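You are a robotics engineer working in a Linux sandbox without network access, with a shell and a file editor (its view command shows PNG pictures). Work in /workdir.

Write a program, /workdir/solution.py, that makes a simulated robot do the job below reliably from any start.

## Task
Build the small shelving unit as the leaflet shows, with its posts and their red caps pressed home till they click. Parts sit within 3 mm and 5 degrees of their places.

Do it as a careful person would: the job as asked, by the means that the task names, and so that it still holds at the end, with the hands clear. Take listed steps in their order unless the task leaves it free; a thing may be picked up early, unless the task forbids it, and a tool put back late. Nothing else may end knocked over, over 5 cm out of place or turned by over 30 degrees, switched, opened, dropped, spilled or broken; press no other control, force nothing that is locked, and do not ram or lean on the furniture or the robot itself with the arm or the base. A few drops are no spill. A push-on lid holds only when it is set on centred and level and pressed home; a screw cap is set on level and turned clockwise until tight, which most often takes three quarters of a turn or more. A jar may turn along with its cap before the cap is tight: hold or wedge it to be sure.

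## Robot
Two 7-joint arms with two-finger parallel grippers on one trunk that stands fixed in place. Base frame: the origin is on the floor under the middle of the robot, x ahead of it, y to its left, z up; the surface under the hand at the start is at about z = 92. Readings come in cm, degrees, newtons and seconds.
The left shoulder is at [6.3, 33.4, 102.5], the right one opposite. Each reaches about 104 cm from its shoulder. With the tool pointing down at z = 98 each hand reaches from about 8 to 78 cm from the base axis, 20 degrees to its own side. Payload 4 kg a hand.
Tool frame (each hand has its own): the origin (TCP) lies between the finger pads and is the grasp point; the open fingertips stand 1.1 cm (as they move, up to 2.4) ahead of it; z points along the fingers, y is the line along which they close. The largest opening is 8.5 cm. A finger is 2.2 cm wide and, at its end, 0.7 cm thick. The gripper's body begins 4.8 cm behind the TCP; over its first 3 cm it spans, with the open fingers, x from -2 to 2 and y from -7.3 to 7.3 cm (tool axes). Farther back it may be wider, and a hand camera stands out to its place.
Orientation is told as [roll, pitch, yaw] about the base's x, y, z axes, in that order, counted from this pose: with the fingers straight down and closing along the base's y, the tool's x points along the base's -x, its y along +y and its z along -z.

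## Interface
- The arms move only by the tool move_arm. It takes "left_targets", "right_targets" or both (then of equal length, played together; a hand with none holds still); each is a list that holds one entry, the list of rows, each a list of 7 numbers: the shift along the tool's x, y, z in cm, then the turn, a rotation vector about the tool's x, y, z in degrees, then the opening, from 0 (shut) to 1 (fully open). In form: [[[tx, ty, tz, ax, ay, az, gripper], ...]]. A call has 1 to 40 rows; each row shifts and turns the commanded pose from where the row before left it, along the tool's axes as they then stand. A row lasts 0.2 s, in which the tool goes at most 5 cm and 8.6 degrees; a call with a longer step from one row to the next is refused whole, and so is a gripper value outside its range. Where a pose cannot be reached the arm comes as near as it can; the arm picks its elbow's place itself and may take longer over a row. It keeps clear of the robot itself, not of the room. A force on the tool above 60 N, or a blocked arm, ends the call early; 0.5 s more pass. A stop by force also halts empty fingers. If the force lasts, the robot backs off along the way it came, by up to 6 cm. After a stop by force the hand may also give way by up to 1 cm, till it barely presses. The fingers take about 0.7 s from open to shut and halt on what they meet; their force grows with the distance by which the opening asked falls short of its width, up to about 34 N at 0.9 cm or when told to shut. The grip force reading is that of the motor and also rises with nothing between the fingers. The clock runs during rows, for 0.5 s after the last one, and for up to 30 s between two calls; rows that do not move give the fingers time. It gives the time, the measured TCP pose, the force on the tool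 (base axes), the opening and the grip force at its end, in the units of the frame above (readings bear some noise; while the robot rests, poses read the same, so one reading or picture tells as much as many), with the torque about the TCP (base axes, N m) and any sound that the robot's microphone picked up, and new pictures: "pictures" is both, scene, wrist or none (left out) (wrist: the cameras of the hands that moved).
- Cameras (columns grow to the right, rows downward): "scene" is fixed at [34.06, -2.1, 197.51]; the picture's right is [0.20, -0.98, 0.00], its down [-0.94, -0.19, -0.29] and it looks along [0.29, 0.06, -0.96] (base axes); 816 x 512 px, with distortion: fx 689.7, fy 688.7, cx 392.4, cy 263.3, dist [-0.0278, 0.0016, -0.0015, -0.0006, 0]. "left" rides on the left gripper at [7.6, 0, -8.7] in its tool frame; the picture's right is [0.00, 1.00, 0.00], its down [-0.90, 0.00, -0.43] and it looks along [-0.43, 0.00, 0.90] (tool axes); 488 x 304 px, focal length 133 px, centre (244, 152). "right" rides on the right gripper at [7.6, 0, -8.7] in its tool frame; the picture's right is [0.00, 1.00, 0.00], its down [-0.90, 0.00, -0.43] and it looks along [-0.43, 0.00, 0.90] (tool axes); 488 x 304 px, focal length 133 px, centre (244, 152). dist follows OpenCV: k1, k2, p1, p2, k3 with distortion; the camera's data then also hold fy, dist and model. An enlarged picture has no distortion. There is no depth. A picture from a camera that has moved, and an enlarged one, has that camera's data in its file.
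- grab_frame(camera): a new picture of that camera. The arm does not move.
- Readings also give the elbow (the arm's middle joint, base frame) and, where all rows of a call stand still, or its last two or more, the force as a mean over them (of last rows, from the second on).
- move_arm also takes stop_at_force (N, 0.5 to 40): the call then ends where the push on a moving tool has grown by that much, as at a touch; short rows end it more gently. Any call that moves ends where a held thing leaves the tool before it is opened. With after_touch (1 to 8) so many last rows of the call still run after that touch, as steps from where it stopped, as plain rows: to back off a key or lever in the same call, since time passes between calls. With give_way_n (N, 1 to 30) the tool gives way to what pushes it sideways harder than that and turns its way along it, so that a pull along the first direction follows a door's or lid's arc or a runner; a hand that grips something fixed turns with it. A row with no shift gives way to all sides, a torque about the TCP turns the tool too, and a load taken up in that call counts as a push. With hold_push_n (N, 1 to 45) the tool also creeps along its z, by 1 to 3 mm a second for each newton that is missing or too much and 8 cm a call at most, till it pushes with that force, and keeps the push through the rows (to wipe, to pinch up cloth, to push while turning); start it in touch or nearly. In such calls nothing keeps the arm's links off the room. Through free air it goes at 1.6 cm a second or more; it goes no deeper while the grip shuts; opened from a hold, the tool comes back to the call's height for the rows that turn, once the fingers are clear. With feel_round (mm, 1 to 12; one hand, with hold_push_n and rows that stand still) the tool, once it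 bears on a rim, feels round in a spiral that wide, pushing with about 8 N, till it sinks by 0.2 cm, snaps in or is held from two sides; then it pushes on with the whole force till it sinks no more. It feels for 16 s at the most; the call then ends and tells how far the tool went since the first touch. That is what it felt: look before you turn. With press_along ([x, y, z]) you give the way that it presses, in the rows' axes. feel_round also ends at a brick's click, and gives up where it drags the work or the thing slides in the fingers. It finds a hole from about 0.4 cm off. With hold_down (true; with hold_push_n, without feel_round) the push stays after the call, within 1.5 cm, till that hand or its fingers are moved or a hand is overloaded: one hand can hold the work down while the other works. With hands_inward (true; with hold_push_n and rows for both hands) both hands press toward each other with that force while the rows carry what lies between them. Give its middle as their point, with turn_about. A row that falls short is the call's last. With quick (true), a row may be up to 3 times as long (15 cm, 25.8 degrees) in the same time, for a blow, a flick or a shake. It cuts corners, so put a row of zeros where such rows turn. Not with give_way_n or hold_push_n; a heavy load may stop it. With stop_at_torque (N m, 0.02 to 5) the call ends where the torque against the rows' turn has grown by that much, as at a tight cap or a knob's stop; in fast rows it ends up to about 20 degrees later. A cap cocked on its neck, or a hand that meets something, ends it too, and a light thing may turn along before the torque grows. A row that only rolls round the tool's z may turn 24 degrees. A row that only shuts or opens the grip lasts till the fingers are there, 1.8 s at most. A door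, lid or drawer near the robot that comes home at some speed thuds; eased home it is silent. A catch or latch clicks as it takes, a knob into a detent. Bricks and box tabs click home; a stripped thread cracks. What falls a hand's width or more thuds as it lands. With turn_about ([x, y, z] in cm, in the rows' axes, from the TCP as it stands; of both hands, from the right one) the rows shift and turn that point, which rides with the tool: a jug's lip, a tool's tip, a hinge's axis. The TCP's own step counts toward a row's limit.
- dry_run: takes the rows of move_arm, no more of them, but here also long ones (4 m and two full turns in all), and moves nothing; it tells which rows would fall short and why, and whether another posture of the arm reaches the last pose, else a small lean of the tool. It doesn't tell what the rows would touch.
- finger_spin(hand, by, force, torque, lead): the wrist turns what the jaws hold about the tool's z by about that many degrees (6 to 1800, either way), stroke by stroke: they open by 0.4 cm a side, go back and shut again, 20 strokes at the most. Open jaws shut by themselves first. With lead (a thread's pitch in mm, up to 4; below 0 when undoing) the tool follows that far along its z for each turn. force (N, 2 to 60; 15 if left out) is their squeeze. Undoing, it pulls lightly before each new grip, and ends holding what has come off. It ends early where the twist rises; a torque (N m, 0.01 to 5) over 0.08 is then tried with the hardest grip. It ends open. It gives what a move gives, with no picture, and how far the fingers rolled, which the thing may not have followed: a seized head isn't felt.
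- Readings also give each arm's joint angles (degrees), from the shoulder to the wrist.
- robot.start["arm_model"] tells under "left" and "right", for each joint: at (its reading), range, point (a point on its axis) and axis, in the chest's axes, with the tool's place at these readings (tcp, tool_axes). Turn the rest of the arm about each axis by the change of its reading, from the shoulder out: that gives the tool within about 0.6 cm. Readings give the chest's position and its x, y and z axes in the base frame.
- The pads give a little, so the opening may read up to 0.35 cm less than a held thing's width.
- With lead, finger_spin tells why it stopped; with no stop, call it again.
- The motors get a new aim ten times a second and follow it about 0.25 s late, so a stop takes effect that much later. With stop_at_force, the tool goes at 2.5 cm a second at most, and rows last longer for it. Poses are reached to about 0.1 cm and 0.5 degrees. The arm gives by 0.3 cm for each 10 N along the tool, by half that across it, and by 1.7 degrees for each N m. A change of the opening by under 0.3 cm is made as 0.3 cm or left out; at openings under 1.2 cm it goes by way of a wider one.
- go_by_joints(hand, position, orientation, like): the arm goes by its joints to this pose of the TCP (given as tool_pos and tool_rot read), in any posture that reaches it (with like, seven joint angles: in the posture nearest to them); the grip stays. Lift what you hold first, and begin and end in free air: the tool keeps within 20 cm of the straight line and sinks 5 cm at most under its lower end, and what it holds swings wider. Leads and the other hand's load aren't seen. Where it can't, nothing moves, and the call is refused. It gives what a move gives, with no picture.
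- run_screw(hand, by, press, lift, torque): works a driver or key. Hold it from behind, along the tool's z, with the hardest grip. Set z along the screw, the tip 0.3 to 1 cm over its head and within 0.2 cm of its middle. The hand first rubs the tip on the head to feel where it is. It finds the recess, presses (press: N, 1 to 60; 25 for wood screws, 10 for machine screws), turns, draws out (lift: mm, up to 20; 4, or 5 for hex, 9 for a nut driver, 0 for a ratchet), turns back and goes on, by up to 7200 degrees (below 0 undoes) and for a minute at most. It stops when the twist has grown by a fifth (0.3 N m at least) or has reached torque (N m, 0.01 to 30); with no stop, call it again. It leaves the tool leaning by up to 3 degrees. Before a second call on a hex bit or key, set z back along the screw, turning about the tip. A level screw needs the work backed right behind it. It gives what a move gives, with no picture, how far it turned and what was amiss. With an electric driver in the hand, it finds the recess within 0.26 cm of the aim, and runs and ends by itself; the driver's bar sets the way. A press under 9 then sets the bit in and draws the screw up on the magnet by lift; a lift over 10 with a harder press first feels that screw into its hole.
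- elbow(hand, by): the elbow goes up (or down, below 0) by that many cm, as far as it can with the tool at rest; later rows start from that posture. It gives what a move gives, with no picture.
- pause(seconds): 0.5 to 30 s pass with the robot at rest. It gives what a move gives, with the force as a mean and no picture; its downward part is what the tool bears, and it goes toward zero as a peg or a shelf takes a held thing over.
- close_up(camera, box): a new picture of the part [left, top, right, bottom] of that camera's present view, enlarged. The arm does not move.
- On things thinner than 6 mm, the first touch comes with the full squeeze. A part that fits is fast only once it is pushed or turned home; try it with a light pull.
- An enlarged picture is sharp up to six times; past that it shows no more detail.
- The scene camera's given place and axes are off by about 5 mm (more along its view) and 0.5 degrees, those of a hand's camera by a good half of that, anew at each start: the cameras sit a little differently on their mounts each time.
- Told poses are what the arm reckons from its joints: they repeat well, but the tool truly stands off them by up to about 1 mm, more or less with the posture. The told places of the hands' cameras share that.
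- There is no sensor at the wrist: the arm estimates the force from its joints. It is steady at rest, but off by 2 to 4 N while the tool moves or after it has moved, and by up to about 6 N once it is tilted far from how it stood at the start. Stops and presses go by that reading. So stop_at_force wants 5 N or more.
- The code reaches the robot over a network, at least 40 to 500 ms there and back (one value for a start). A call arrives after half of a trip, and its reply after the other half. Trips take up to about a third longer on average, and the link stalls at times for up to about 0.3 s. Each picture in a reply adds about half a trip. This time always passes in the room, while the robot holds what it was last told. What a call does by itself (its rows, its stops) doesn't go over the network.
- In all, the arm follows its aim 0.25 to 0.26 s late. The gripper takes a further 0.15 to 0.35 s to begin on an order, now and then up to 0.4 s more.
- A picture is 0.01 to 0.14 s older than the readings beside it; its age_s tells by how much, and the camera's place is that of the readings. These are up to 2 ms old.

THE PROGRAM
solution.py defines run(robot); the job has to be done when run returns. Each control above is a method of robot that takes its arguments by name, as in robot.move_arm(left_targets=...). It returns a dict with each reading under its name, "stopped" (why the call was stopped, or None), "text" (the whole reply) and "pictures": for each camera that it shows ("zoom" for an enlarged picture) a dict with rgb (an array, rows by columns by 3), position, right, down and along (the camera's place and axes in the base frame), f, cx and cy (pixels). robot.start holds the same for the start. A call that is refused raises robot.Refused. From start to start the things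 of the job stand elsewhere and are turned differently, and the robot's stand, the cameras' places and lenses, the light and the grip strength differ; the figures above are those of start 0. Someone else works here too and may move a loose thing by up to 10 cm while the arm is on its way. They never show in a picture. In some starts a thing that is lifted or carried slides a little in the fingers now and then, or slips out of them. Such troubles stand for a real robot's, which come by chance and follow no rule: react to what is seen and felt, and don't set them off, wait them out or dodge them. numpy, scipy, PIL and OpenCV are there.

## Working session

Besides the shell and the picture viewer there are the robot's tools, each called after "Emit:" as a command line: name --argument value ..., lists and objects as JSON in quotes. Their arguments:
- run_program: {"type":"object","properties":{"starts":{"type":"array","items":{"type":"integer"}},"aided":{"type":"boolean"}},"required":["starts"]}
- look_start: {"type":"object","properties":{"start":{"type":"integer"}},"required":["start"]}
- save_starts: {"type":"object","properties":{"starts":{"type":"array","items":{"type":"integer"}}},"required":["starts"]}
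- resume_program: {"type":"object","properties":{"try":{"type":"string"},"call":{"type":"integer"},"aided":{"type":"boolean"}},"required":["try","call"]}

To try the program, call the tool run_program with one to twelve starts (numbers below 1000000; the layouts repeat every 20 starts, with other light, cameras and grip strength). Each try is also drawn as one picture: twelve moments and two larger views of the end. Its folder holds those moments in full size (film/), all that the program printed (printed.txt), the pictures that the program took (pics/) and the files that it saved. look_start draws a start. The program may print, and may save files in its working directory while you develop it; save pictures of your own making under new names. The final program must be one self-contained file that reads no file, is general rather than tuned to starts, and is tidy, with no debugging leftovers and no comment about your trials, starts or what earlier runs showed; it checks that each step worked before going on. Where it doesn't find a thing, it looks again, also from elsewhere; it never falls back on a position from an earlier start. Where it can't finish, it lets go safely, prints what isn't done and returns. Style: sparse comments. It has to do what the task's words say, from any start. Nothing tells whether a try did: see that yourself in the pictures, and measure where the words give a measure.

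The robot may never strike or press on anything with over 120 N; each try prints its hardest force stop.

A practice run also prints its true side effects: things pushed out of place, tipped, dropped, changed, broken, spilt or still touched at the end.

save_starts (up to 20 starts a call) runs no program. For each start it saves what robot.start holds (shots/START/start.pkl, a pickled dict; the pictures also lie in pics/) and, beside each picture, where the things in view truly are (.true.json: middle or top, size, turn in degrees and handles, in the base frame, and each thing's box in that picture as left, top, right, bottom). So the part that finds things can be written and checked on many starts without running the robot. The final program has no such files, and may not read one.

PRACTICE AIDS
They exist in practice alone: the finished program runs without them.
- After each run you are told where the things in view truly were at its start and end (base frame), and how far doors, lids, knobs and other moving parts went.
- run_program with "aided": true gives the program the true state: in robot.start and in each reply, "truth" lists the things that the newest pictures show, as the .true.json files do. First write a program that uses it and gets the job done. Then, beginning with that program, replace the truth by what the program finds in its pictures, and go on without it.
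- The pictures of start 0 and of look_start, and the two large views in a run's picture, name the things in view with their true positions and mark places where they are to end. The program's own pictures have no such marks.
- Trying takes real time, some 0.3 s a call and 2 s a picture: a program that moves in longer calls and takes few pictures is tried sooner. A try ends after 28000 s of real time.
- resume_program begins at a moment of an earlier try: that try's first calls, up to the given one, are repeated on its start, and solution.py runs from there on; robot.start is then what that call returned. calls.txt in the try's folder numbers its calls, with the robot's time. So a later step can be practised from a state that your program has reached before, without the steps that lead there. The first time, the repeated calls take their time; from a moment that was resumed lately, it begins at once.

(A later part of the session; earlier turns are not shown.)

```bash
cd /workdir/dev && cat e_build.py
```

```text
STEPS = (("post", 0.8), ("short spacer", 3.0), ("shelf", 7.5), ("long spacer", 9.7), ("shelf", 16.2), ("cap", 18.6))
SNAPPING = ("post", "cap")
POST_TOP = PLATE[2] + ROUND["post"][1]
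HEADROOM, SEATED = 3.0, 0.55
TRUNK = Solid(pose(), (28, 48, 170))

# Places of the left hand (x, y, z, heading, tilt); those of the right hand are their mirror images.
PARK = (36, 46, 126, 0, 15)
LOOKS = ((34, 36, 122, 0, 15), (50, 32, 122, 0, 25), (64, 30, 122, -70, 25), (50, 8, 122, 0, 25), (34, 12, 122, 0, 15))
FURTHER_LOOKS = ((56, 44, 124, 10, 10), (58, 4, 126, -30, 10), (56, 30, 112, -80, 60), (42, 10, 108, -10, 65), (50, 30, 122, -140, 20))

# Directions (heading, tilt) from which the left hand looks at a thing.
BASE_LOOKS = ((-10, 15), (-80, 35), (10, 50), (-70, 12))
CLOSE_LOOKS = ((-80, 40), (-10, 15), (10, 50), (70, 40), (-45, 45), (40, 20), (-120, 35), (120, 35), (0, 70))

# How far a held part may have shifted and turned along its own axes.
PLAY_IN_HAND = {"short spacer": (0.3, 0.05, 0.6, 0, 2, 0), "long spacer": (0.3, 0.05, 0.6, 0, 2, 0),
                "cap": (0.3, 0.05, 0.3, 0, 0, 0), "shelf": (0.5, 0.15, 0.6, 2, 3, 1)}


@dataclass
class Hold:
    """A way to grip a part: the tool's pose in the part's frame, and the openings of the fingers.

    The part may sag by an angle or turn out narrower by the slack, and the line of closing may slope so far.
    """
    tool: np.ndarray
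    width: float
    approach: float
    release: float
    sag: float = 0.0
    slack: float = 0.35
    slope: float = 0.2

    def sweep(self, kind):
        """Points that the held part may take up, in the tool frame."""
        points = Part(kind, np.linalg.inv(self.tool)).points()
        return np.vstack([points @ turn("y", np.copysign(angle, points[:, 0].mean())) for angle in np.arange(0, self.sag + 1, 20)])


def holds(kind):
    """Ways to grip a part, the best first."""
    if kind == "shelf":
        return [Hold(pose([place * side, -CORNERS[0, 1], 3.05], hand_rotation(90 - 90 * side, tilt)), 2 * RAIL_RADIUS, 2.5, 2.5, slope=1)
                for place, tilt in ((1.3, 15), (0, 35), (-4, 15), (4, 15), (0, -20), (-4, 40)) for side in (1, -1)]
    radius, length = ROUND[kind]

    def across(angle, height, depth, spare):
        rotation = hand_rotation(0, angle)
        sag = angle if abs(height - length / 2) > 4 else 0
        return Hold(pose(UP * height - rotation[:, 2] * depth, rotation), 2 * radius, 2 * radius + spare, 2 * radius + 1, sag)

    def at_tips(angle, height):
        """The fingers reach only so far past the axis that the part can lie on a floor."""
        reach = (radius - 0.12 - FINGER_WIDTH / 2 * np.cos(np.radians(angle))) / np.sin(np.radians(angle))
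        return across(angle, height, finger_tip(2 * radius) - reach, 1.1)

    standing, lying = {"post": ((60, 9.5, 0.6), [*itertools.product((80, 86, 68, 56), (11, 9.5, 13, 7.5)),
                                                (80, 15), (80, 17.5), (60, 15), (60, 17.5), (40, 17.8)]),
                       "short spacer": ((60, 3.3, 0.6), ((65, 3.1), (78, 3.3), (86, 3.3), (55, 2.9))),
                       "long spacer": ((55, 5.0, 0.6), itertools.product((65, 78, 86), (5.0, 3.2))),
                       "cap": ((40, 1.92, 1.1), ((78, 1.5), (86, 1.4), (68, 1.5), (58, 1.4)))}[kind]
    ways = [across(*standing, 2.0)] + [at_tips(*hold) for hold in lying]
    if kind != "post":
        by_ends = pose([0.2 - finger_tip(length), 0, length / 2], LYING @ turn("z", 90))
        ways.append(Hold(by_ends, length, length + 1.6, length + 1.6))
    if kind == "cap":
        ways += [replace(way, tool=end_for_end(length) @ way.tool) for way in ways[1:]]
    return ways


def makeshift_holds(kind):
    """Shallow, skewed and off-centre grips that will do to take a lying part out of a tight spot, the best first."""
    radius, length = ROUND[kind]
    footprint = box_points((0, -radius, -length / 2), (0, radius, length / 2), 0.1)
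    skews = {"post": (0,), "cap": (0, 180, 90, 270, 30, 150, 210, 330, 60, 120, 240, 300)}.get(kind, (0, 90, 30, -30))
    shares = (0, 0.3, -0.3, 0.6, -0.6, 0.9, -0.9) if kind == "post" else (0, 0.8, -0.8)
    ways = []
    for depth, skew, share, lean in itertools.product((radius - 0.12, 0.45 * radius, 0.1), skews, shares, (0, 20, -20, 40)):
        flat = footprint @ turn("x", skew)
        place = share * flat[:, 2].max()
        across = flat[np.abs(flat[:, 2] - place) < 1.6, 1]
        width, rotation = np.ptp(across), hand_rotation(0, 90 - lean)
        pad = (box_points((-FINGER_WIDTH / 2, 0, -1), (FINGER_WIDTH / 2, 0, 0), 0.1) + UP * finger_tip(width)) @ rotation.T
        sink = depth - pad[:, 0].max()
        tool = pose([sink, across.min() + width / 2, place - pad[pad[:, 0] + sink > -0.3, 2].mean()], rotation)
        ways.append(Hold(pose(UP * length / 2, turn("x", skew)) @ tool, width, width + 1.0, width + 1.0,
                         (90 - lean) * (abs(place) > 4), width - 1.4 * radius, 0.55))
    return ways


def twins(part):
    """The poses in which the part would look the same."""
    if part.kind == "shelf":
        return part.frame @ poses([np.zeros(3)], yaws(0, 360, 180))
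    frames = [part.frame] + [part.frame @ end_for_end(part.height)] * part.reversible
    return np.vstack([frame @ poses([np.zeros(3)], yaws(0, 360, 10)) for frame in frames])


def station(arm, x, y, z, heading, tilt):
    return pose([x, y * arm.outward, z], hand_rotation(heading * arm.outward, tilt))


def facing(point, heading, tilt, distance):
    """The tool pose from which the camera sees the point clear of the fingers."""
    rotation = hand_rotation(heading, tilt)
    return pose(point - rotation @ (unit(np.array([-0.2, 0, 1])) * distance + CAMERA[:3, 3]), rotation)


def pictures_of(arm, part, margin, masked=True):
    if part.kind == "post":
        ends = apply(part.frame, np.outer([0, 0.55, 1], UP * part.height))
        return [arm.look(half, margin + 0.6, masked) for half in (ends[:2], ends[1:])]
    return [arm.look(part.points(), margin, masked)]


class Builder:
    def __init__(self, robot):
        self.arms = [Arm(robot, side) for side in ("left", "right")]
        self.scene = Scene()
        self.active = None
        self.first_views = []

    # Moving about

    def obstacles(self, arm):
        return self.scene.solids() + [solid for other in self.arms if other is not arm for solid in other.resting]

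    def try_travel(self, arm, plans):
        for _ in range(4 if plans else 0):
            plan = arm.travel(plans, self.obstacles(arm))
            if plan:
                return plan
            arm.lift(5.0)
        return None

    def travel(self, arm, plans):
        plan = self.try_travel(arm, plans)
        if plan is None:
            raise Trouble(f"the {arm.side} arm finds no clear way")
        return plan

    def reaches(self, arm, frame):
        """Goes to the pose if it is free and in reach."""
        solids = self.obstacles(arm)
        free = clearance(apply(frame, arm.outline()), solids + [TRUNK]) > 2
        return bool(free and self.try_travel(arm, arm.plans([[frame]], solids)))

    def rise(self, arm, unseen=()):
        """Straight up, till the hand and its load are clear of everything."""
        heights = np.arange(0, 31, 1.5)
        room = clearance(apply(arm.frame, arm.outline()) + heights[:, None, None] * UP, [*self.scene.solids(), *unseen], HEADROOM)
        if room[0] < HEADROOM:
            arm.lift(heights[np.argmax(room)], 1.5)

    def park(self, arm):
        self.rise(arm)
        self.reaches(arm, station(arm, *PARK))
        arm.resting = arm.solids()

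    def use(self, arm):
        """Only one arm is over the work at a time."""
        if self.active not in (None, arm):
            self.park(self.active)
        self.active = arm

    def free_arms(self):
        return [arm for arm in sorted(self.arms, key=lambda arm: arm is not self.active) if arm.load is None]

    # Looking

    def survey(self, stations):
        views = []
        for arm in self.free_arms():
            self.use(arm)
            views += [arm.view(PICTURE * (0.5, 0.335), 0.5, 35) for place in stations if self.reaches(arm, station(arm, *place))]
        for view, earlier in itertools.product(views, self.first_views):
            if np.linalg.norm(view.told - earlier.told) < 2:
                view.earlier = earlier
        return views

    def look_round(self, arm, points, middle, distance, directions, count, blocking=()):
        """Pictures of the points from so many of the directions as are open."""
        self.use(arm)
        views = []
        for heading, tilt in directions:
            frame = facing(middle, heading * arm.outward, tilt, distance)
            sight = np.linspace(middle, (frame @ CAMERA)[:3, 3], 30)[3:]
            if len(views) < count and clearance(sight, blocking) > 0.3 and self.reaches(arm, frame):
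                views.append(arm.look(points, 2.3))
        return views

    def prepare(self):
        scene = self.scene
        for arm in self.arms:
            self.park(arm)
        views = self.survey(LOOKS)
        self.first_views = list(views)
        if not (scene.find_base(views) and scene.find_kit(views)):
            views += self.survey(FURTHER_LOOKS)
            if scene.base is None and not scene.find_base(views):
                raise Trouble("the base can't be found")
            scene.find_kit(views)
        scene.add_stands()
        scene.find_clutter(views)
        mouths = apply(scene.base.frame, CORNERS + UP * SOCKET_TOP)
        close = [view for arm in self.free_arms() for view in self.look_round(arm, mouths, mouths.mean(0), 22, BASE_LOOKS, 4)]
        base, marks = calibrate(scene.base, close + views)
        if marks < 16:
            raise Trouble("the sockets of the base can't be made out")
        scene.set_base(base, views)

    def stack_points(self):
        return np.vstack([part.core() for part in [self.scene.base] + self.scene.built])

    def stack_is_there(self, arm, tolerance):
        _, shift, score = self.scene.sight_stack([arm.look(self.stack_points(), 2.0)], 0.3)
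        return shift < tolerance and score > SURE["stack"]

    def find_stack(self):
        """Measures anew where the base stands; returns the pictures."""
        scene = self.scene
        for play in (0.8, 4.0):
            points = self.stack_points()
            views = self.look_round(self.free_arms()[0], points, scene.base.foot + UP * 8, 30 + 2 * play, CLOSE_LOOKS, 3)
            seen, shift, score = scene.sight_stack(views, play)
            if score > SURE["stack"]:
                if shift > 0.15:
                    scene.move_stack(seen)
                return views
        raise Trouble("the base can't be found")

    def examine(self, guess):
        """Looks at a place from nearby, and lists the part as loose if it is there."""
        scene = self.scene
        arm = self.active if abs(guess.middle[1]) < 12 else self.arms[int(guess.middle[1] < 0)]
        others = scene.solids()
        scene.loose.append(guess)
        views = self.look_round(arm, guess.points(), guess.middle, 30 if guess.kind == "shelf" else 26, CLOSE_LOOKS, 3, others)
        scene.loose.remove(guess)
        part, score = scene.identify(guess, views)
        if score > SURE_NEARBY[part.kind] and scene.is_new(part):
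            scene.loose.append(part)

    def take_stock(self, seat):
        """Forgets loose parts that have gone and looks for all that are missing."""
        scene, views = self.scene, []
        for stations in (LOOKS, FURTHER_LOOKS):
            views += self.survey(stations)
            if stations is LOOKS:
                _, shift, score = scene.sight_stack(views, 0.8)
                if shift > 0.5 or score < SURE["stack"]:
                    self.find_stack()
                scene.forget_gone(views)
            for kind in filter(scene.missing, KIT):
                for guess in scene.guesses(kind, views, self.seated(seat)):
                    if scene.is_new(guess):
                        self.examine(guess)
                    if not scene.missing(kind):
                        break
            if not scene.missing(seat.kind):
                return

    # Planning a grip

    def shafts(self, part, hold, picking):
        """Free upright ways of the hand to the part, and their costs: each is in, out, and down to the grip."""
        own = [other for other in self.scene.parts if other is part or part.kind in ROUND and other.kind in ROUND
               and part.upright and np.linalg.norm((other.foot - part.foot)[:2]) < 0.6]
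        tools = twins(part) @ hold.tool
        tools = tools[(tools[:, 2, 2] < 0.1) & (tools[:, 0, 2] > -0.6) & (np.abs(tools[:, 2, 1]) < hold.slope)]
        others, all_but_part = self.scene.solids(own), self.scene.solids([part])
        pieces = hand_pieces(hold.approach if picking else hold.release)
        pads, body = np.vstack(pieces[:2] + hand_pieces(hold.width)[:2]), np.vstack(pieces[2:])
        lifts = np.arange(0, 31, 1.5)[:, None, None] * UP
        paths, costs = [], []
        for tool in tools:
            tight = clearance(apply(tool, pads) + lifts[:8] + UP * 0.2, others, 1.0).min()
            room = clearance(apply(tool, body) + lifts, others, HEADROOM).min() if tight > 0.2 else 0
            if room < 0.4:
                continue
            hand = apply(tool, np.vstack(pieces)[::2]) + lifts
            clear = clearance(hand, all_but_part, 5.0)
            beside = clearance(hand, part.solids(), HEADROOM)
            carried = clearance(apply(tool, hold.sweep(part.kind)) + lifts, all_but_part, HEADROOM)
            for gap in (5.0,) if part.upright else (5.0, 2.0):
                empty = np.flatnonzero((clear >= gap) & (beside >= HEADROOM))
                loaded = np.flatnonzero(np.minimum(clear, carried) >= min(gap, HEADROOM))
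                if len(empty) and len(loaded):
                    tops = [1.5 * empty[0], 1.5 * loaded[0]][::1 if picking else -1]
                    paths.append([shifted(tool, UP * height) for height in (*tops, *np.linspace(max(tops), 0, 5))])
                    costs.append((HEADROOM - room) ** 2 + 10 * max(0, 0.5 - tight) + 2 * (5 - gap))
        return paths, costs

    def plans(self, arm, shafts):
        paths, costs = shafts
        return arm.plans(paths, self.obstacles(arm), costs) if paths else []

    def efforts(self, part, hold, picking):
        """What it costs each arm to pick the part or to set it down."""
        shafts = self.shafts(part, hold, picking)
        return np.array([min((plan.cost for plan in self.plans(arm, shafts)), default=np.inf)
                         + picking * (0.2 * max(0, -arm.outward * part.middle[1]) + 1.5 * (arm is not self.active))
                         for arm in self.arms])

    def choose(self, part, ways, goals):
        """An arm, one of the holds, and the first of the goals to which the part can be carried with them, or None."""
        picks = {}
        for goal in goals:
            least, choice = np.inf, None
            for i, hold in enumerate(ways):
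                if i not in picks:
                    picks[i] = self.efforts(part, hold, True) + 3 * bool(i) + 0.03 * i
                if picks[i].min() < least and not (hold.sag and goal.upright):
                    costs = picks[i] + self.efforts(goal, hold, False)
                    if costs.min() < least:
                        least, choice = costs.min(), (self.arms[costs.argmin()], hold, goal)
                if least < 9 + 0.1 * i:
                    break
            if choice:
                return choice
        return None

    # Handling parts

    def recheck(self, arm, part, play):
        """Looks at a loose part once more; returns by how much its place had to be corrected."""
        if part.keyed and part.axis[2] < -0.97:
            return 0
        if part.kind == "shelf" or abs(part.axis[2]) > 0.97:
            free = (1, 1, 0, 0, 0, 1)
        else:
            free = (0, 1, part.kind != "post", 1, 0, 0)
        views = pictures_of(arm, part, 3 * play)
        seen, score = self.scene.sight(part, views, looseness(part, play) * free)
        shift = seen.offset(part)
        if score < SURE[part.kind] or (part.kind == "cap" and shift > 0.8):
            self.scene.loose.remove(part)
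            raise Astray(f"the {part.kind} is not where it was")
        part.frame = seen.frame
        return shift

    def grasp(self, arm, part, hold):
        """Picks the part up and lifts it clear."""
        self.use(arm)
        arm.grip(hold.approach)
        for _ in range(3):
            plan = self.try_travel(arm, self.plans(arm, self.shafts(part, hold, True)))
            if plan is None:
                break
            way_in, way_out = (frame[2, 3] - plan.path[-1][2, 3] for frame in plan.path[:2])
            tool = np.linalg.inv(part.frame) @ plan.path[-1]
            if self.recheck(arm, part, 0.5) > 0.8:
                continue
            arm.trim(shifted(part.frame @ tool, UP * way_in))
            arm.lift(-way_in, 0.5, stop_at_force=10)
            stands_fast = part.kind == "post" and part.upright
            if (arm.frame - part.frame @ tool)[2, 3] < 0.35 and (stands_fast or self.recheck(arm, part, 0.3) < 0.6):
                arm.trim(part.frame @ tool, 0.3)
                arm.grip(0)
                if -hold.slack < arm.width - hold.width < 0.2:
                    self.scene.loose.remove(part)
                    arm.load, arm.hold, arm.source = Part(part.kind, np.linalg.inv(hold.tool)), hold, part
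                    if part.kind == "shelf" and not part.upright:
                        arm.line(shifted(arm.aim, 3 * part.axis), 1.0)
                    return arm.lift(way_out)
                arm.grip(hold.approach)
            arm.lift(plan.path[0][2, 3] - arm.aim[2, 3])
        self.scene.loose.remove(part)
        raise Astray(f"the {part.kind} can't be gripped")

    def measure_load(self, arm):
        """Sees how the part has slid in the fingers."""
        arm.load = Part(arm.load.kind, np.linalg.inv(arm.hold.tool))
        part = arm.held()
        if part.kind == "post":
            # Only its top shows well, so that is sought against two backgrounds. The socket takes out a slight lean.
            slides = box_points((0, -0.2, -3), (0, 0.2, 1.5), 0.04)
            scores, start = -0.06 * np.abs(slides[:, 2]), arm.aim
            for angle in (5, 0):
                arm.line(start @ arm.load.frame @ pose(UP * angle / 5, turn("z", angle)) @ arm.hold.tool)
                view = arm.look(apply(arm.held().frame, np.outer([-4.5, 2], UP) + UP * part.height), 1.0, False)
                scores += post_ends(view, arm.held().frame @ poses(slides))
            arm.load.frame = arm.load.frame @ pose(slides[np.argmax(scores)] * UP)
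        else:
            seen, score = refine(part, pictures_of(arm, part, 1.5, part.kind == "shelf"), PLAY_IN_HAND[part.kind], stiffness=0.004)
            if score > SURE[part.kind]:
                arm.load.frame = np.linalg.inv(arm.frame) @ seen.frame

    def approach(self, arm, goal):
        """Carries the load to over the goal; returns the load's pose there and the height for the way out."""
        self.use(arm)
        plan = self.travel(arm, self.plans(arm, self.shafts(goal, arm.hold, False)))
        return plan.path[-1] @ np.linalg.inv(arm.hold.tool), plan.path[1][2, 3]

    def lower(self, arm, target, mouth):
        """Lowers the load, threading it at the mouth's height over the target; tells whether it came to rest there."""
        def above(height):
            return shifted(target @ np.linalg.inv(arm.load.frame), UP * height)

        def height():
            return arm.held().foot[2] - target[2, 3]

        def on_line():
            return np.linalg.norm((arm.held().foot - target[:3, 3])[:2]) < 0.9

        low, high = (-2.5, mouth - 0.7) if arm.load.kind == "post" else (-0.9, SEATED)
        arm.trim(above(mouth + 1.5), 1.5)
        arm.trim(above(mouth + 1.0))
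        arm.lift(low - mouth - 1.3, 0.5, stop_at_force=10)
        if height() > max(SEATED, mouth - 0.7):
            arm.push_down(12, feel_round=6)
        for _ in range(6):
            before = height()
            if SEATED < before < mouth - 0.7 and on_line():
                arm.push_down(12, give_way_n=4)
            if before - height() < 0.3:
                break
        return low < height() < high and on_line()

    def let_go(self, arm, height):
        arm.load = None
        arm.grip(arm.hold.release)
        arm.lift(height - arm.aim[2, 3])

    def put_down(self, arm, spot):
        target, way_out = self.approach(arm, spot)
        self.lower(arm, target, ROUND[STANDS[spot.kind]][1] if spot.kind in STANDS and spot.upright else 0)
        self.let_go(arm, way_out)
        self.scene.loose.append(Part(spot.kind, spot.frame, arm.source.keyed))

    def place(self, arm, seat):
        """Brings the load to its seat and lets go of it."""
        mouth = (SOCKET_TOP if seat.kind == "post" else POST_TOP) - seat.foot[2]
        for attempt in range(3):
            if attempt:
                self.rise(arm)
                self.find_stack()
            target, way_out = self.approach(arm, self.seated(seat))
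            self.measure_load(arm)
            if not self.lower(arm, target, mouth):
                continue
            self.press(arm, seat, (20, 28))
            if attempt or not self.awaits_click(seat) or self.stack_is_there(arm, 1.0):
                return self.let_go(arm, way_out)
        self.rise(arm)
        self.put_down(arm, arm.source)
        raise Astray(f"the {seat.kind} won't go into its place")

    def touch(self, part, tools):
        """Sets the shut fingertips on the part, in one of these poses; returns the arm and the way it took."""
        for tool in tools:
            hold = Hold(tool, 0, 0, 0)
            costs = self.efforts(part, hold, True)
            if costs.min() < np.inf:
                arm = self.arms[costs.argmin()]
                self.use(arm)
                arm.grip(0)
                plan = self.travel(arm, self.plans(arm, self.shafts(part, hold, True)))
                arm.trim(plan.path[0])
                arm.line(shifted(plan.path[-1], -UP * 1.0), 0.5, stop_at_force=6)
                return arm, plan
        raise Trouble(f"the {part.kind} is out of reach")

    def press_home(self, part):
        """Presses on the top of a part for which the grip was too weak."""
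        lower_edge = pose([FINGER_WIDTH / 2, 0, -finger_tip(0)])
        arm, plan = self.touch(part, [pose(UP * part.height, hand_rotation(0, tilt)) @ lower_edge for tilt in (15, 35, 50)])
        if arm.stopped:
            self.press(arm, part, (24, 33))
        arm.line(plan.path[0])

    def press(self, arm, part, forces):
        """Ever harder till it clicks, unless the hand slides."""
        start = arm.frame[2, 3]
        for force in forces:
            if self.awaits_click(part) and arm.frame[2, 3] > start - 0.9:
                arm.push_down(force)

    def awaits_click(self, part):
        return part.kind in SNAPPING and not any(arm.clicked for arm in self.arms)

    # The job

    def seated(self, seat):
        return Part(seat.kind, self.scene.base.frame @ seat.frame, True)

    def seats(self):
        """The places of the parts on the base, in the leaflet's order and the far corners first."""
        corners = sorted(CORNERS, key=lambda corner: -apply(self.scene.base.frame, corner) @ (3, 1, 0))
        return [Part(kind, pose(corner + UP * level))
                for kind, level in STEPS for corner in ([np.zeros(3)] if kind == "shelf" else corners)]

    def confirm(self, part):
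        """Checks that the part that was just let go is in its place and that the base has stayed put."""
        def is_seen(views):
            return rate(part.kind, views, part.frame[None], 0.15)[0] > 0.8 * SURE[part.kind]

        if not (self.stack_is_there(self.active, 0.4) and is_seen(pictures_of(self.active, part, 1.5))):
            if not is_seen(self.find_stack()):
                self.scene.built.remove(part)
                raise Astray(f"the {part.kind} is not in its place")

    def bring(self, seat):
        """Takes one step toward filling the seat; tells whether a part is in it then."""
        goal = self.seated(seat)
        parts = sorted((part for part in self.scene.loose if part.kind == seat.kind),
                       key=lambda part: (part.upright, np.linalg.norm(part.middle - goal.middle)))
        for part in parts:
            if part.offset(goal) < (1.0 if seat.kind in SNAPPING else 0.5):
                self.scene.loose.remove(part)
                return True
        for part in parts:
            choice = self.choose(part, holds(part.kind), itertools.chain([goal], self.scene.clearings(part.kind)))
            if choice is None and part.kind in ROUND:
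                choice = self.choose(part, makeshift_holds(part.kind), self.scene.clearings(part.kind))
            if choice:
                arm, hold, place = choice
                self.grasp(arm, part, hold)
                self.place(arm, seat) if place is goal else self.put_down(arm, place)
                return place is goal
        self.scene.loose = [part for part in self.scene.loose if part not in parts]
        raise Astray(f"no {seat.kind} is in reach")

    def fill(self, seat):
        """Fits a part, and starts over whenever one goes astray."""
        scene = self.scene
        for arm in self.arms:
            arm.clicked = False
        for _ in range(10):
            try:
                if not self.bring(seat):
                    continue
                part = self.seated(seat)
                scene.built.append(part)
                self.confirm(part)
                if self.awaits_click(part):
                    self.press_home(part)
                if not self.awaits_click(part):
                    return
                scene.built.remove(part)
                if part.kind == "cap":
                    raise Trouble("the cap doesn't click")
                print("The post doesn't click; turning it end for end.")
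                scene.loose.append(Part(part.kind, part.frame @ end_for_end(part.height), True))
            except Astray as news:
                print(f"Looking round again: {news}.")
                self.active.grip(max(self.active.width, 3.0))
                self.rise(self.active, [Solid(pose(scene.base.foot), (100, POST_TOP))])
                self.take_stock(seat)
        raise Trouble(f"no {seat.kind} could be brought to its place")

    def build(self):
        self.prepare()
        for seat in self.seats():
            self.fill(seat)

    def finish(self):
        """Puts back whatever is still held and takes the hands away."""
        for arm in self.arms:
            if arm.load is not None:
                with suppress(Trouble):
                    self.rise(arm)
                    self.put_down(arm, arm.source)
            if arm.load is not None:
                height = arm.frame[2, 3]
                with suppress(Astray):
                    arm.lift(TABLE_Z - height, 0.5, stop_at_force=6)
                self.let_go(arm, height)
        if self.active:
            self.park(self.active)


def run(robot):
    builder = Builder(robot)
    for step in (builder.build, builder.finish):
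        try:
            step()
        except Exception as trouble:
            print(f"Stopped: {trouble}.")
    undone = Counter(KIT) - Counter(part.kind for part in builder.scene.built)
    if undone:
        print("Not done, still to be fitted:", ", ".join(f"{count} x {kind}" for kind, count in undone.items()))
    else:
        print("The shelving unit is built.")
```

```bash
cd /workdir/dev && cat a_geom.py b_motion.py
```

```text
"""Builds the small shelving unit: posts, short spacers, shelf, long spacers, shelf, caps.

Lengths are in cm and angles in degrees. Poses are 4x4 matrices in the base frame; a part's
own frame has its origin in the middle of its foot and z along its axis.
"""
import copy
import itertools
from collections import Counter
from contextlib import suppress
from dataclasses import dataclass, replace

import cv2
import numpy as np
from scipy import ndimage, optimize
from scipy.spatial.transform import Rotation

UP = np.array([0.0, 0.0, 1.0])
DOWN_TOOL = np.diag([-1.0, 1.0, -1.0])
TABLE_Z, BOARD_THICKNESS = 92.0, 1.2
FULL_OPENING, FINGER_WIDTH = 8.5, 2.2

# The kit: radius and height of its round parts, and where the four corner tubes are.
ROUND = {"post": (0.6, 19.0), "short spacer": (0.98, 4.5), "long spacer": (0.98, 6.5),
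         "cap": (0.95, 1.8), "holder": (1.25, 2.8), "peg": (0.6, 2.0), "post top": (0.6, 0.93),
         "post shaft": (0.6, 1.2)}
CORNERS = np.array([[9.0, 5.0, 0.0], [-9.0, 5.0, 0.0], [-9.0, -5.0, 0.0], [9.0, -5.0, 0.0]])
PLATE = np.array([22.0, 14.0, 0.8])
SOCKET_RADIUS, SOCKET_TOP = 1.13, 3.0
SLEEVE_RADIUS, SHELF_HEIGHT, SHELF_FLOOR, RAIL_RADIUS = 1.08, 2.2, 0.3, 0.2
BORE, CHAMFER = 0.65, 0.15
POST_BEVEL, CAP_BEVEL = (0.2, 0.33), (0.35, 0.35)
LEAFLET, LEAFLET_LEAN = np.array([30.0, 41.6, 0.0]), 31.0


class Trouble(Exception):
    """A step could not be done."""


class Astray(Trouble):
    """A part is not where it was thought to be."""


def turn(axis, degrees):
    return Rotation.from_euler(axis, degrees, degrees=True).as_matrix()


def pose(position=(0, 0, 0), rotation=np.eye(3)):
    out = np.eye(4)
    out[:3, :3], out[:3, 3] = rotation, position
    return out


def poses(points, rotations=(np.eye(3),)):
    """Every rotation at every point."""
    frames = np.tile(np.eye(4), (len(rotations), len(points), 1, 1))
    frames[..., :3, 3], frames[..., :3, :3] = points, np.array(rotations)[:, None]
    return frames.reshape(-1, 4, 4)


def along(axes):
    """Rotations whose z is the given axis and whose x points as far down as it can."""
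    x, y, z = np.transpose(axes)
    return Rotation.from_euler("ZY", np.transpose([np.arctan2(y, x), np.arctan2(np.hypot(x, y), z)])).as_matrix()


LYING = turn("y", 90)
CAMERA = pose([7.6, 0, -8.7], turn("y", -25.5) @ turn("z", 90))
PICTURE, FOCUS = np.array([488, 304]), 133.0
LEAFLET_SHEET = pose(UP * 0.8, turn("y", LEAFLET_LEAN - 90)) @ pose([LEAFLET[0] / 2, 0, 0])


def apply(frame, points):
    return np.asarray(points, float) @ frame[:3, :3].T + frame[:3, 3]


def end_for_end(length):
    return pose(UP * length, turn("x", 180))


def shifted(frame, by):
    return pose(frame[:3, 3] + by, frame[:3, :3])


def nudged(frame, six):
    """The frame after a shift and a turn (radians) along its own axes."""
    return frame @ pose(six[:3], Rotation.from_rotvec(six[3:]).as_matrix())


def unit(v):
    return v / np.linalg.norm(v, axis=-1, keepdims=True)


def angle_between(a, b):
    return np.degrees(np.arccos(np.clip(unit(a) @ unit(b), -1, 1)))


def hand_rotation(heading, tilt):
    """Fingers lean from straight down toward the heading, with the camera on the upper side."""
    return turn("z", heading) @ turn("y", -tilt) @ DOWN_TOOL @ turn("z", 180)


def between(a, b, step, degrees):
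    """Poses on the straight way from a to b, without a."""
    spin = Rotation.from_matrix(a[:3, :3].T @ b[:3, :3]).as_rotvec()
    shift = b[:3, 3] - a[:3, 3]
    n = int(np.ceil(max(np.linalg.norm(shift) / step, np.degrees(np.linalg.norm(spin)) / degrees, 1e-6)))
    return [pose(a[:3, 3] + shift * t, a[:3, :3] @ Rotation.from_rotvec(spin * t).as_matrix())
            for t in np.arange(1, n + 1) / n]


def ring(radius, z, count=16):
    a = np.arange(count) * 2 * np.pi / count
    return np.stack([radius * np.cos(a), radius * np.sin(a), np.full(count, float(z))], 1)


def box_points(low, high, step=1.3):
    counts = np.ceil(np.abs(np.subtract(high, low)) / step).astype(int) + 1
    return np.stack(np.meshgrid(*map(np.linspace, low, high, counts), indexing="ij"), -1).reshape(-1, 3)


@dataclass
class Solid:
    """A cylinder (size: radius, height) or a box (size: three lengths) standing on its frame."""
    frame: np.ndarray
    size: tuple

    def distance(self, points):
        p = (points - self.frame[:3, 3]) @ self.frame[:3, :3]
        axial = np.abs(p[..., 2] - self.size[-1] / 2) - self.size[-1] / 2
        if len(self.size) == 2:
            d = [np.hypot(p[..., 0], p[..., 1]) - self.size[0], axial]
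        else:
            d = [np.abs(p[..., 0]) - self.size[0] / 2, np.abs(p[..., 1]) - self.size[1] / 2, axial]
        return np.sqrt(sum(np.maximum(x, 0) ** 2 for x in d)) + np.minimum(np.maximum.reduce(d), 0)

    @property
    def top(self):
        return self.frame[2, 3] + self.size[-1]

    def points(self):
        if len(self.size) == 2:
            heights = np.linspace(0, self.size[1], int(self.size[1] / 1.5) + 2)
            return apply(self.frame, np.vstack([ring(self.size[0], z, 8) for z in heights]))
        x, y, z = self.size
        return apply(self.frame, box_points((-x / 2, -y / 2, 0), (x / 2, y / 2, z), 2.5))


@dataclass(eq=False)
class Part:
    """A thing and its pose; keyed where it matters, and is known, which of its like ends is the foot."""
    kind: str
    frame: np.ndarray
    keyed: bool = False

    @classmethod
    def around(cls, kind, middle, axis):
        return cls(kind, pose(middle - axis * ROUND[kind][1] / 2, along(axis)))

    @property
    def height(self):
        return ROUND[self.kind][1] if self.kind in ROUND else SHELF_HEIGHT if self.kind == "shelf" else SOCKET_TOP

    @property
    def foot(self):
        return self.frame[:3, 3]

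    @property
    def axis(self):
        return self.frame[:3, 2]

    @property
    def middle(self):
        return self.foot + self.axis * self.height / 2

    @property
    def upright(self):
        return self.axis[2] > 0.97

    @property
    def reversible(self):
        return self.kind in ROUND and self.kind != "cap" and not self.keyed

    def core(self):
        """Points on the part's axis, or on those of its corner tubes."""
        along = np.outer(np.linspace(0.8, self.height - 0.8, int(self.height / 1.6) + 1), UP)
        return apply(self.frame, along if self.kind in ROUND else (CORNERS[:, None] + along).reshape(-1, 3))

    def offset(self, other):
        """How far the other part is from being in this one's place."""
        gaps = np.linalg.norm(self.core()[:, None] - other.core(), axis=2).min(1).max()
        return gaps if self.reversible else max(gaps, np.linalg.norm(self.axis - other.axis))

    def points(self):
        return np.vstack([solid.points() for solid in self.solids()])

    def solids(self):
        if self.kind in ROUND:
            return [Solid(self.frame, ROUND[self.kind])]
        if self.kind == "leaflet":
            return [Solid(self.frame @ LEAFLET_SHEET @ pose(-UP), (LEAFLET[0] + 1.5, LEAFLET[1] + 1.5, 1.2))]
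        if self.kind == "base":
            boxes, radius = [((0, 0, 0), tuple(PLATE))], SOCKET_RADIUS
        else:
            (x, y, _), wall = CORNERS[0], 2 * RAIL_RADIUS
            boxes, radius = [((0, 0, 0), (2 * x, 2 * y, SHELF_FLOOR))], SLEEVE_RADIUS
            for side in (1, -1):
                boxes += [((0, side * y, 0), (2 * x, wall, SHELF_HEIGHT)), ((side * x, 0, 0), (wall, 2 * y, SHELF_HEIGHT))]
        return ([Solid(self.frame @ pose(place), size) for place, size in boxes]
                + [Solid(self.frame @ pose(corner), (radius, self.height)) for corner in CORNERS])


def clearance(points, solids, far=12.0):
    """Least distance, up to far, from each set of points (last two axes) to any of the solids."""
    sets = points.reshape(-1, *points.shape[-2:])
    centres = sets.mean(1)
    sizes = np.linalg.norm(sets - centres[:, None], axis=2).max(1)
    least = np.full(len(sets), far)
    for solid in solids:
        near = solid.distance(centres) - sizes < least
        if near.any():
            least[near] = np.minimum(least[near], solid.distance(sets[near]).min(1))
    return least.reshape(points.shape[:-2])


def finger_tip(width):
    return -3.35 + np.sqrt(5.7 ** 2 - (width / 2 - 0.67) ** 2)


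def hand_pieces(width):
    """Convex pieces of the hand, each as points in the tool frame; the two pads come first."""
    tip, inner = finger_tip(width), width / 2
    hinge = np.array([inner + 0.65, tip - 4.85])
    knuckle = np.array([5.7 + 0.06 * width, -6.9 - 0.22 * width])

    def link(a, b, half, thick):
        return np.array([[x, y + dy, z] for y, z in np.linspace(a, b, 6)
                         for x in (-half, 0, half) for dy in (-thick, thick)])

    finger = [np.vstack([box_points((-1.1, inner, tip - 3.75), (1.1, inner + 0.75, tip)),
                         box_points((-0.8, inner + 1.4, tip - 3.75), (0.8, inner + 1.4, tip - 0.8))]),
              link(hinge + (0.4, 1.1), (1.3, -8.4), 1.95, 0.7),
              link(hinge + (1.8, 0.2), knuckle, 1.4, 0.7),
              link(knuckle, (3.0, -9.0), 1.4, 0.7)]
    pieces = [piece * (1, side, 1) for piece in finger for side in (1, -1)]
    return pieces + [box_points((-1.6, -2.5, -10.5), (1.6, 2.5, -4.8), 1.7),
                     np.vstack([ring(3.8, z) for z in np.arange(-26.4, -10, 2.0)]),
                     box_points((-5.7, -2.7, -12.4), (-3.0, 2.7, -8.5)),
                     box_points((3.5, -4.7, -17.0), (7.9, 4.7, -14.4), 2.4),
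                     box_points((6.5, -1.3, -11.5), (9.6, 1.3, -8.2), 1.7)]


class Chain:
    """Kinematics of one arm; every method works on a batch of postures."""

    def __init__(self, start, side):
        model = start["arm_model"][side]
        chest, origin = np.array(start["chest axes"]), np.array(start["chest position"])
        self.zero, self.range = np.array(model["at"]), np.array(model["range"])
        self.axes = unit(np.array(model["axis"]) @ chest)
        self.points = np.array(model["point"]) @ chest + origin
        self.tcp = np.array(model["tcp"]) @ chest + origin
        self.rotation = Rotation.from_matrix((np.array(model["tool_axes"]) @ chest).T).as_matrix()
        self.cross = np.array([np.cross(np.eye(3), a) for a in self.axes])

    def forward(self, q):
        change = np.radians(q - self.zero)
        rot, shift = np.tile(np.eye(3), (len(q), 1, 1)), np.zeros((len(q), 3))
        points, axes = [], []
        for i, k in enumerate(self.cross):
            points.append(rot @ self.points[i] + shift)
            axes.append(rot @ self.axes[i])
            a = change[:, i, None, None]
            rot = rot @ (np.eye(3) + np.sin(a) * k + (1 - np.cos(a)) * (k @ k))
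            shift = points[-1] - rot @ self.points[i]
        return rot @ self.tcp + shift, rot @ self.rotation, np.stack(points, 1), np.stack(axes, 1)

    def solve(self, q, goal, steps):
        """Least joint motion toward the goal poses, which is also how the robot follows rows."""
        for _ in range(steps):
            tcp, rot, points, axes = self.forward(q)
            miss = np.hstack([(goal[..., :3, 3] - tcp) / 30,
                              Rotation.from_matrix(goal[..., :3, :3] @ rot.transpose(0, 2, 1)).as_rotvec()])
            jac = np.concatenate([np.cross(axes, tcp[:, None] - points) / 30, axes], 2)
            step = (jac @ np.linalg.solve(jac.transpose(0, 2, 1) @ jac + 1e-4 * np.eye(6), miss[..., None]))[..., 0]
            q = q + np.degrees(step / np.maximum(1, np.abs(step).max(1, keepdims=True) / 0.5))
        return q, 30 * np.linalg.norm(miss, axis=1)

    def inside(self, q):
        return np.all((q > self.range[:, 0] + 4) & (q < self.range[:, 1] - 4), 1) & (q[:, 3] > 14)

    def strain(self, q):
        """Grows toward the joints' ends, a straight wrist or elbow and a low or twisted elbow."""
        room = np.minimum(q - self.range[:, 0], self.range[:, 1] - q)
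        wanted = np.array([30, 20, 30, 14, 30, 14, 30])
        elbow = self.forward(q)[2][:, 3, 2] - self.points[1, 2]
        return (np.sum(np.maximum(0, 1 - room / wanted) ** 2, 1) * 12
                + np.maximum(0, 1 - q[:, 5] / 35) ** 2 * 10 + (q[:, 2] / 55) ** 2
                + np.maximum(0, 1 - q[:, 3] / 40) ** 2 * 10
                + np.maximum(0, 1 - elbow / 32) ** 2 * 20)

    def links(self, q):
        """Points along the upper arm and the forearm."""
        joints = self.forward(q)[2]
        t = np.linspace(0, 1, 8)[1:, None]
        return np.concatenate([joints[:, a, None] * (1 - t) + joints[:, b, None] * t for a, b in ((1, 3), (3, 5))], 1)


@dataclass
class Plan:
    cost: float
    choice: int
    path: list
    first: np.ndarray
    last: np.ndarray


class Arm:
    LINK_RADIUS = 6.0

    def __init__(self, robot, side):
        self.robot, self.side = robot, side
        self.outward = 1 if side == "left" else -1
        self.mount = np.zeros(6)
        self.chain = Chain(robot.start, side)
        self.opening = 1.0
        self.load = self.hold = self.source = None
        self.clicked = False
        self.read(robot.start)
        self.aim = self.frame
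        self.resting = self.solids()

    def read(self, reply):
        self.frame = pose(reply[self.side + "_tool_pos"], turn("xyz", reply[self.side + "_tool_rot"]) @ DOWN_TOOL)
        self.q = np.array(reply[self.side + "_joint angles"])
        self.width = reply[self.side + "_grip_width"]
        self.force = np.array(reply[self.side + "_contact_force"])
        self.stopped = reply["stopped"]
        self.clicked |= any(line.startswith("heard") and ("snap" in line or "click" in line)
                            for line in reply["text"].splitlines())
        if self.load is not None and (self.width < 0.1 or "left the tool" in (self.stopped or "")):
            kind, self.load, self.aim = self.load.kind, None, self.frame
            raise Astray(f"the {kind} slipped from the fingers")

    def play(self, rows, **options):
        for i in range(0, len(rows), 40):
            self.read(self.robot.move_arm(**{self.side + "_targets": [rows[i:i + 40]]}, pictures="none", **options))
            if self.stopped:
                along_line = "row's line" in self.stopped
                self.aim = pose(self.frame[:3, 3], self.aim[:3, :3]) if along_line else self.frame
                break

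    def line(self, goal, step=3.0, **options):
        rows = []
        for frame in between(self.aim, goal, step, 7.0):
            move = np.linalg.inv(self.aim) @ frame
            spin = Rotation.from_matrix(move[:3, :3]).as_rotvec(degrees=True)
            rows.append([*move[:3, 3].tolist(), *spin.tolist(), self.opening])
            self.aim = frame
        self.play(rows, **options)

    def lift(self, height, step=3.0, **options):
        self.line(shifted(self.aim, UP * height), step, **options)

    def trim(self, goal, step=1.0, **options):
        """In free air: brings the measured pose, rather than the commanded one, to the goal."""
        self.line(goal @ np.linalg.inv(self.frame) @ self.aim, step, **options)

    def grip(self, width):
        self.opening = float(np.clip(width / FULL_OPENING, 0, 1))
        self.play([[0.0] * 6 + [self.opening]])

    def push_down(self, force, sideways=np.zeros(3), rows=5, **options):
        step, down = np.array([sideways / rows, -UP]) @ self.aim[:3, :3]
        self.play([[*step.tolist(), 0.0, 0.0, 0.0, self.opening]] * rows, hold_push_n=force, press_along=down.tolist(), **options)
        self.aim = pose(self.frame[:3, 3], self.aim[:3, :3])

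    def held(self):
        return Part(self.load.kind, self.frame @ self.load.frame)

    def look(self, points, margin, masked=True):
        """An enlarged picture that takes in the points with a margin round them."""
        points = (points[:, None] + np.vstack([np.eye(3), -np.eye(3)]) * margin).reshape(-1, 3)
        local = apply(np.linalg.inv(self.frame @ CAMERA), points)
        pixels = local[:, :2] / np.maximum(local[:, 2:], 0.5) * FOCUS + PICTURE / 2
        low, high = pixels.min(0).clip(0, PICTURE), pixels.max(0).clip(0, PICTURE)
        share = np.clip(np.max((high - low) / PICTURE), 0.2, 1.0)
        return self.view((low + high) / 2, share, np.linalg.norm(local.mean(0)), masked)

    def view(self, middle, share, distance, masked=True):
        half = PICTURE / 2 * share
        middle = np.clip(middle, half, PICTURE - half)
        box = np.round([*(middle - half), *(middle + half)]).astype(int).tolist()
        return View(self.robot.close_up(camera=self.side, box=box)["pictures"]["zoom"], self, distance, masked)

    def swing(self, goal, q):
        angles = Rotation.from_matrix(goal[:3, :3] @ DOWN_TOOL).as_euler("xyz", degrees=True)
        self.read(self.robot.go_by_joints(hand=self.side, position=goal[:3, 3].tolist(),
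                                          orientation=angles.tolist(), like=q.tolist()))
        self.aim = self.frame if self.stopped else goal

    def outline(self):
        """Points of the hand and of what it holds, in the tool frame."""
        load = [] if self.load is None else [self.hold.sweep(self.load.kind) if self.hold.sag else self.load.points()]
        return np.vstack(hand_pieces(self.width) + load)

    def solids(self):
        """This arm as an obstacle for the other one."""
        joints = self.chain.forward(self.q[None])[2][0]
        out = []
        for a, b, radius in ((joints[1], joints[3], 6.5), (joints[3], joints[5], 6.5), (joints[5], self.frame[:3, 3], 9.0)):
            rot = Rotation.align_vectors([b - a], [UP])[0].as_matrix()
            out.append(Solid(pose(a - 5 * unit(b - a), rot), (radius, np.linalg.norm(b - a) + 10)))
        return out

    def plans(self, paths, solids, costs=None):
        """Postures in which the hand can follow one of the paths (equally long lists of poses), best first."""
        paths = np.array(paths)
        q, choice = [], []
        for i, path in enumerate(paths):
            wrist = path[0, :3, 3] - 31 * path[0, :3, 2] - self.chain.points[1]
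            azimuth = np.degrees(np.arctan2(wrist[1], wrist[0])) * self.chain.axes[0, 2]
            for swivel, roll in itertools.product((-55, -25, 0, 25, 55), (-60, 60)):
                q.append([azimuth + 0.6 * swivel, 30, swivel, 85, roll, 65, 0])
                choice.append(i)
        q, choice = np.array(q), np.array(choice)
        first = (self.chain.solve(q, paths[choice, 0], 25)[0] + 180) % 360 - 180
        q, worst, good = first, np.zeros(len(q)), np.ones(len(q), bool)
        for k in range(paths.shape[1]):
            q, miss = self.chain.solve(q, paths[choice, k], 4)
            room = clearance(self.chain.links(q), solids) - self.LINK_RADIUS
            good &= self.chain.inside(q) & (miss < 0.2) & (room > 1.0) & (q[:, 5] > 10)
            worst = np.maximum(worst, self.chain.strain(q) + np.maximum(0, 4 - room) * 0.5)
        total = worst + (0 if costs is None else np.asarray(costs)[choice])
        return [Plan(total[i], choice[i], list(paths[choice[i]]), first[i], q[i]) for i in np.argsort(total) if good[i]]

    def swing_is_clear(self, a, b, solids, margin):
        q = np.linspace(a, b, int(np.abs(b - a).max() / 2.5) + 2)
        tcp, rot = self.chain.forward(q)[:2]
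        if np.linalg.norm(tcp - np.linspace(tcp[0], tcp[-1], len(q)), axis=1).max() > 7:
            return False
        if tcp[:, 2].min() < min(tcp[0, 2], tcp[-1, 2]) - 3:
            return False
        room = clearance(self.outline()[::2] @ rot.transpose(0, 2, 1) + tcp[:, None], solids)
        return room.min() > margin and clearance(self.chain.links(q), solids).min() > self.LINK_RADIUS + 0.5

    def bowed_way(self, plan, legs, bow, solids, margin):
        """Stops on a way to the plan's start with the joints changing evenly; None if it isn't clear."""
        stops, last = [], self.q
        for share in np.arange(1, legs + 1) / legs:
            frame, q = plan.path[0], plan.first
            if share < 1:
                guess = (self.q + (q - self.q) * share)[None]
                position = self.frame[:3, 3] * (1 - share) + frame[:3, 3] * share
                position += np.sqrt(np.sin(np.pi * share)) * np.array([-bow[0], 0, bow[1]])
                frame = pose(position, self.chain.forward(guess)[1][0])
                (q,), miss = self.chain.solve(guess, frame, 12)
                if miss[0] > 0.2 or not self.chain.inside(q[None])[0]:
                    return None
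            if not self.swing_is_clear(last, q, solids, margin):
                return None
            stops.append((frame, q))
            last = q
        return stops

    def roundabout_way(self, plan, solids, margin):
        """Stops on a way found by growing trees of clear swings from both ends toward random postures."""
        def grow(tree, target):
            branch = min(tree, key=lambda branch: np.abs(branch[-1] - target).sum())
            for q in np.linspace(branch[-1], target, int(np.abs(branch[-1] - target).max() / 35) + 2)[1:]:
                if not self.swing_is_clear(branch[-1], q, solids, margin):
                    return None
                branch = branch + [q]
                tree.append(branch)
            return branch

        targets = np.random.default_rng(0).normal((self.q + plan.first) / 2, 18 + np.abs(self.q - plan.first) / 4, (3000, 7))
        tcp, rot = self.chain.forward(targets)[:2]
        fair = self.chain.inside(targets) & (self.chain.strain(targets) < 12) & (tcp[:, 0] > 30) & (rot[:, 2, 2] < -0.3)
        trees = [[self.q]], [[plan.first]]
        for target in targets[fair][:80]:
            out, back = (grow(tree, target) for tree in trees)
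            if out and back:
                postures = np.array(out[1:] + back[-2:0:-1])
                frames = map(pose, *self.chain.forward(postures)[:2])
                return [*zip(frames, postures), (plan.path[0], plan.first)]
        return None

    def ways(self, plans, solids):
        """Plans and the stops on clear ways to their starts, the plainest ways first."""
        def margin(plan):
            ends = np.array([apply(frame, self.outline()) for frame in (self.frame, plan.path[0])])
            return min(2.0, clearance(ends, solids).min() - 1.0)

        bows = [(1, (0, 0)), (3, (0, 0)), (4, (3, 3)), (5, (0, 8)), (5, (10, 4)), (5, (8, 12)), (6, (20, 5)), (6, (18, 16))]
        plans = sorted(plans, key=lambda plan: plan.cost + np.abs(plan.first - self.q).sum() / 100)
        for group in (plans[:3], plans[3:40:4]):
            for (legs, bow), plan in itertools.product(bows, group):
                yield plan, self.bowed_way(plan, legs, bow, solids, margin(plan))
        for plan in plans[:2]:
            yield plan, self.roundabout_way(plan, solids, margin(plan))

    def travel(self, plans, solids):
        """Goes by the joints to the start of the best plan that has a clear way; returns that plan or None."""
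        return next((plan for plan, stops in self.ways(plans, solids) if stops and self.follow(stops)), None)

    def follow(self, stops):
        try:
            for frame, q in stops:
                self.swing(frame, q)
                if self.stopped:
                    return False
        except self.robot.Refused:
            return False
        return True
```

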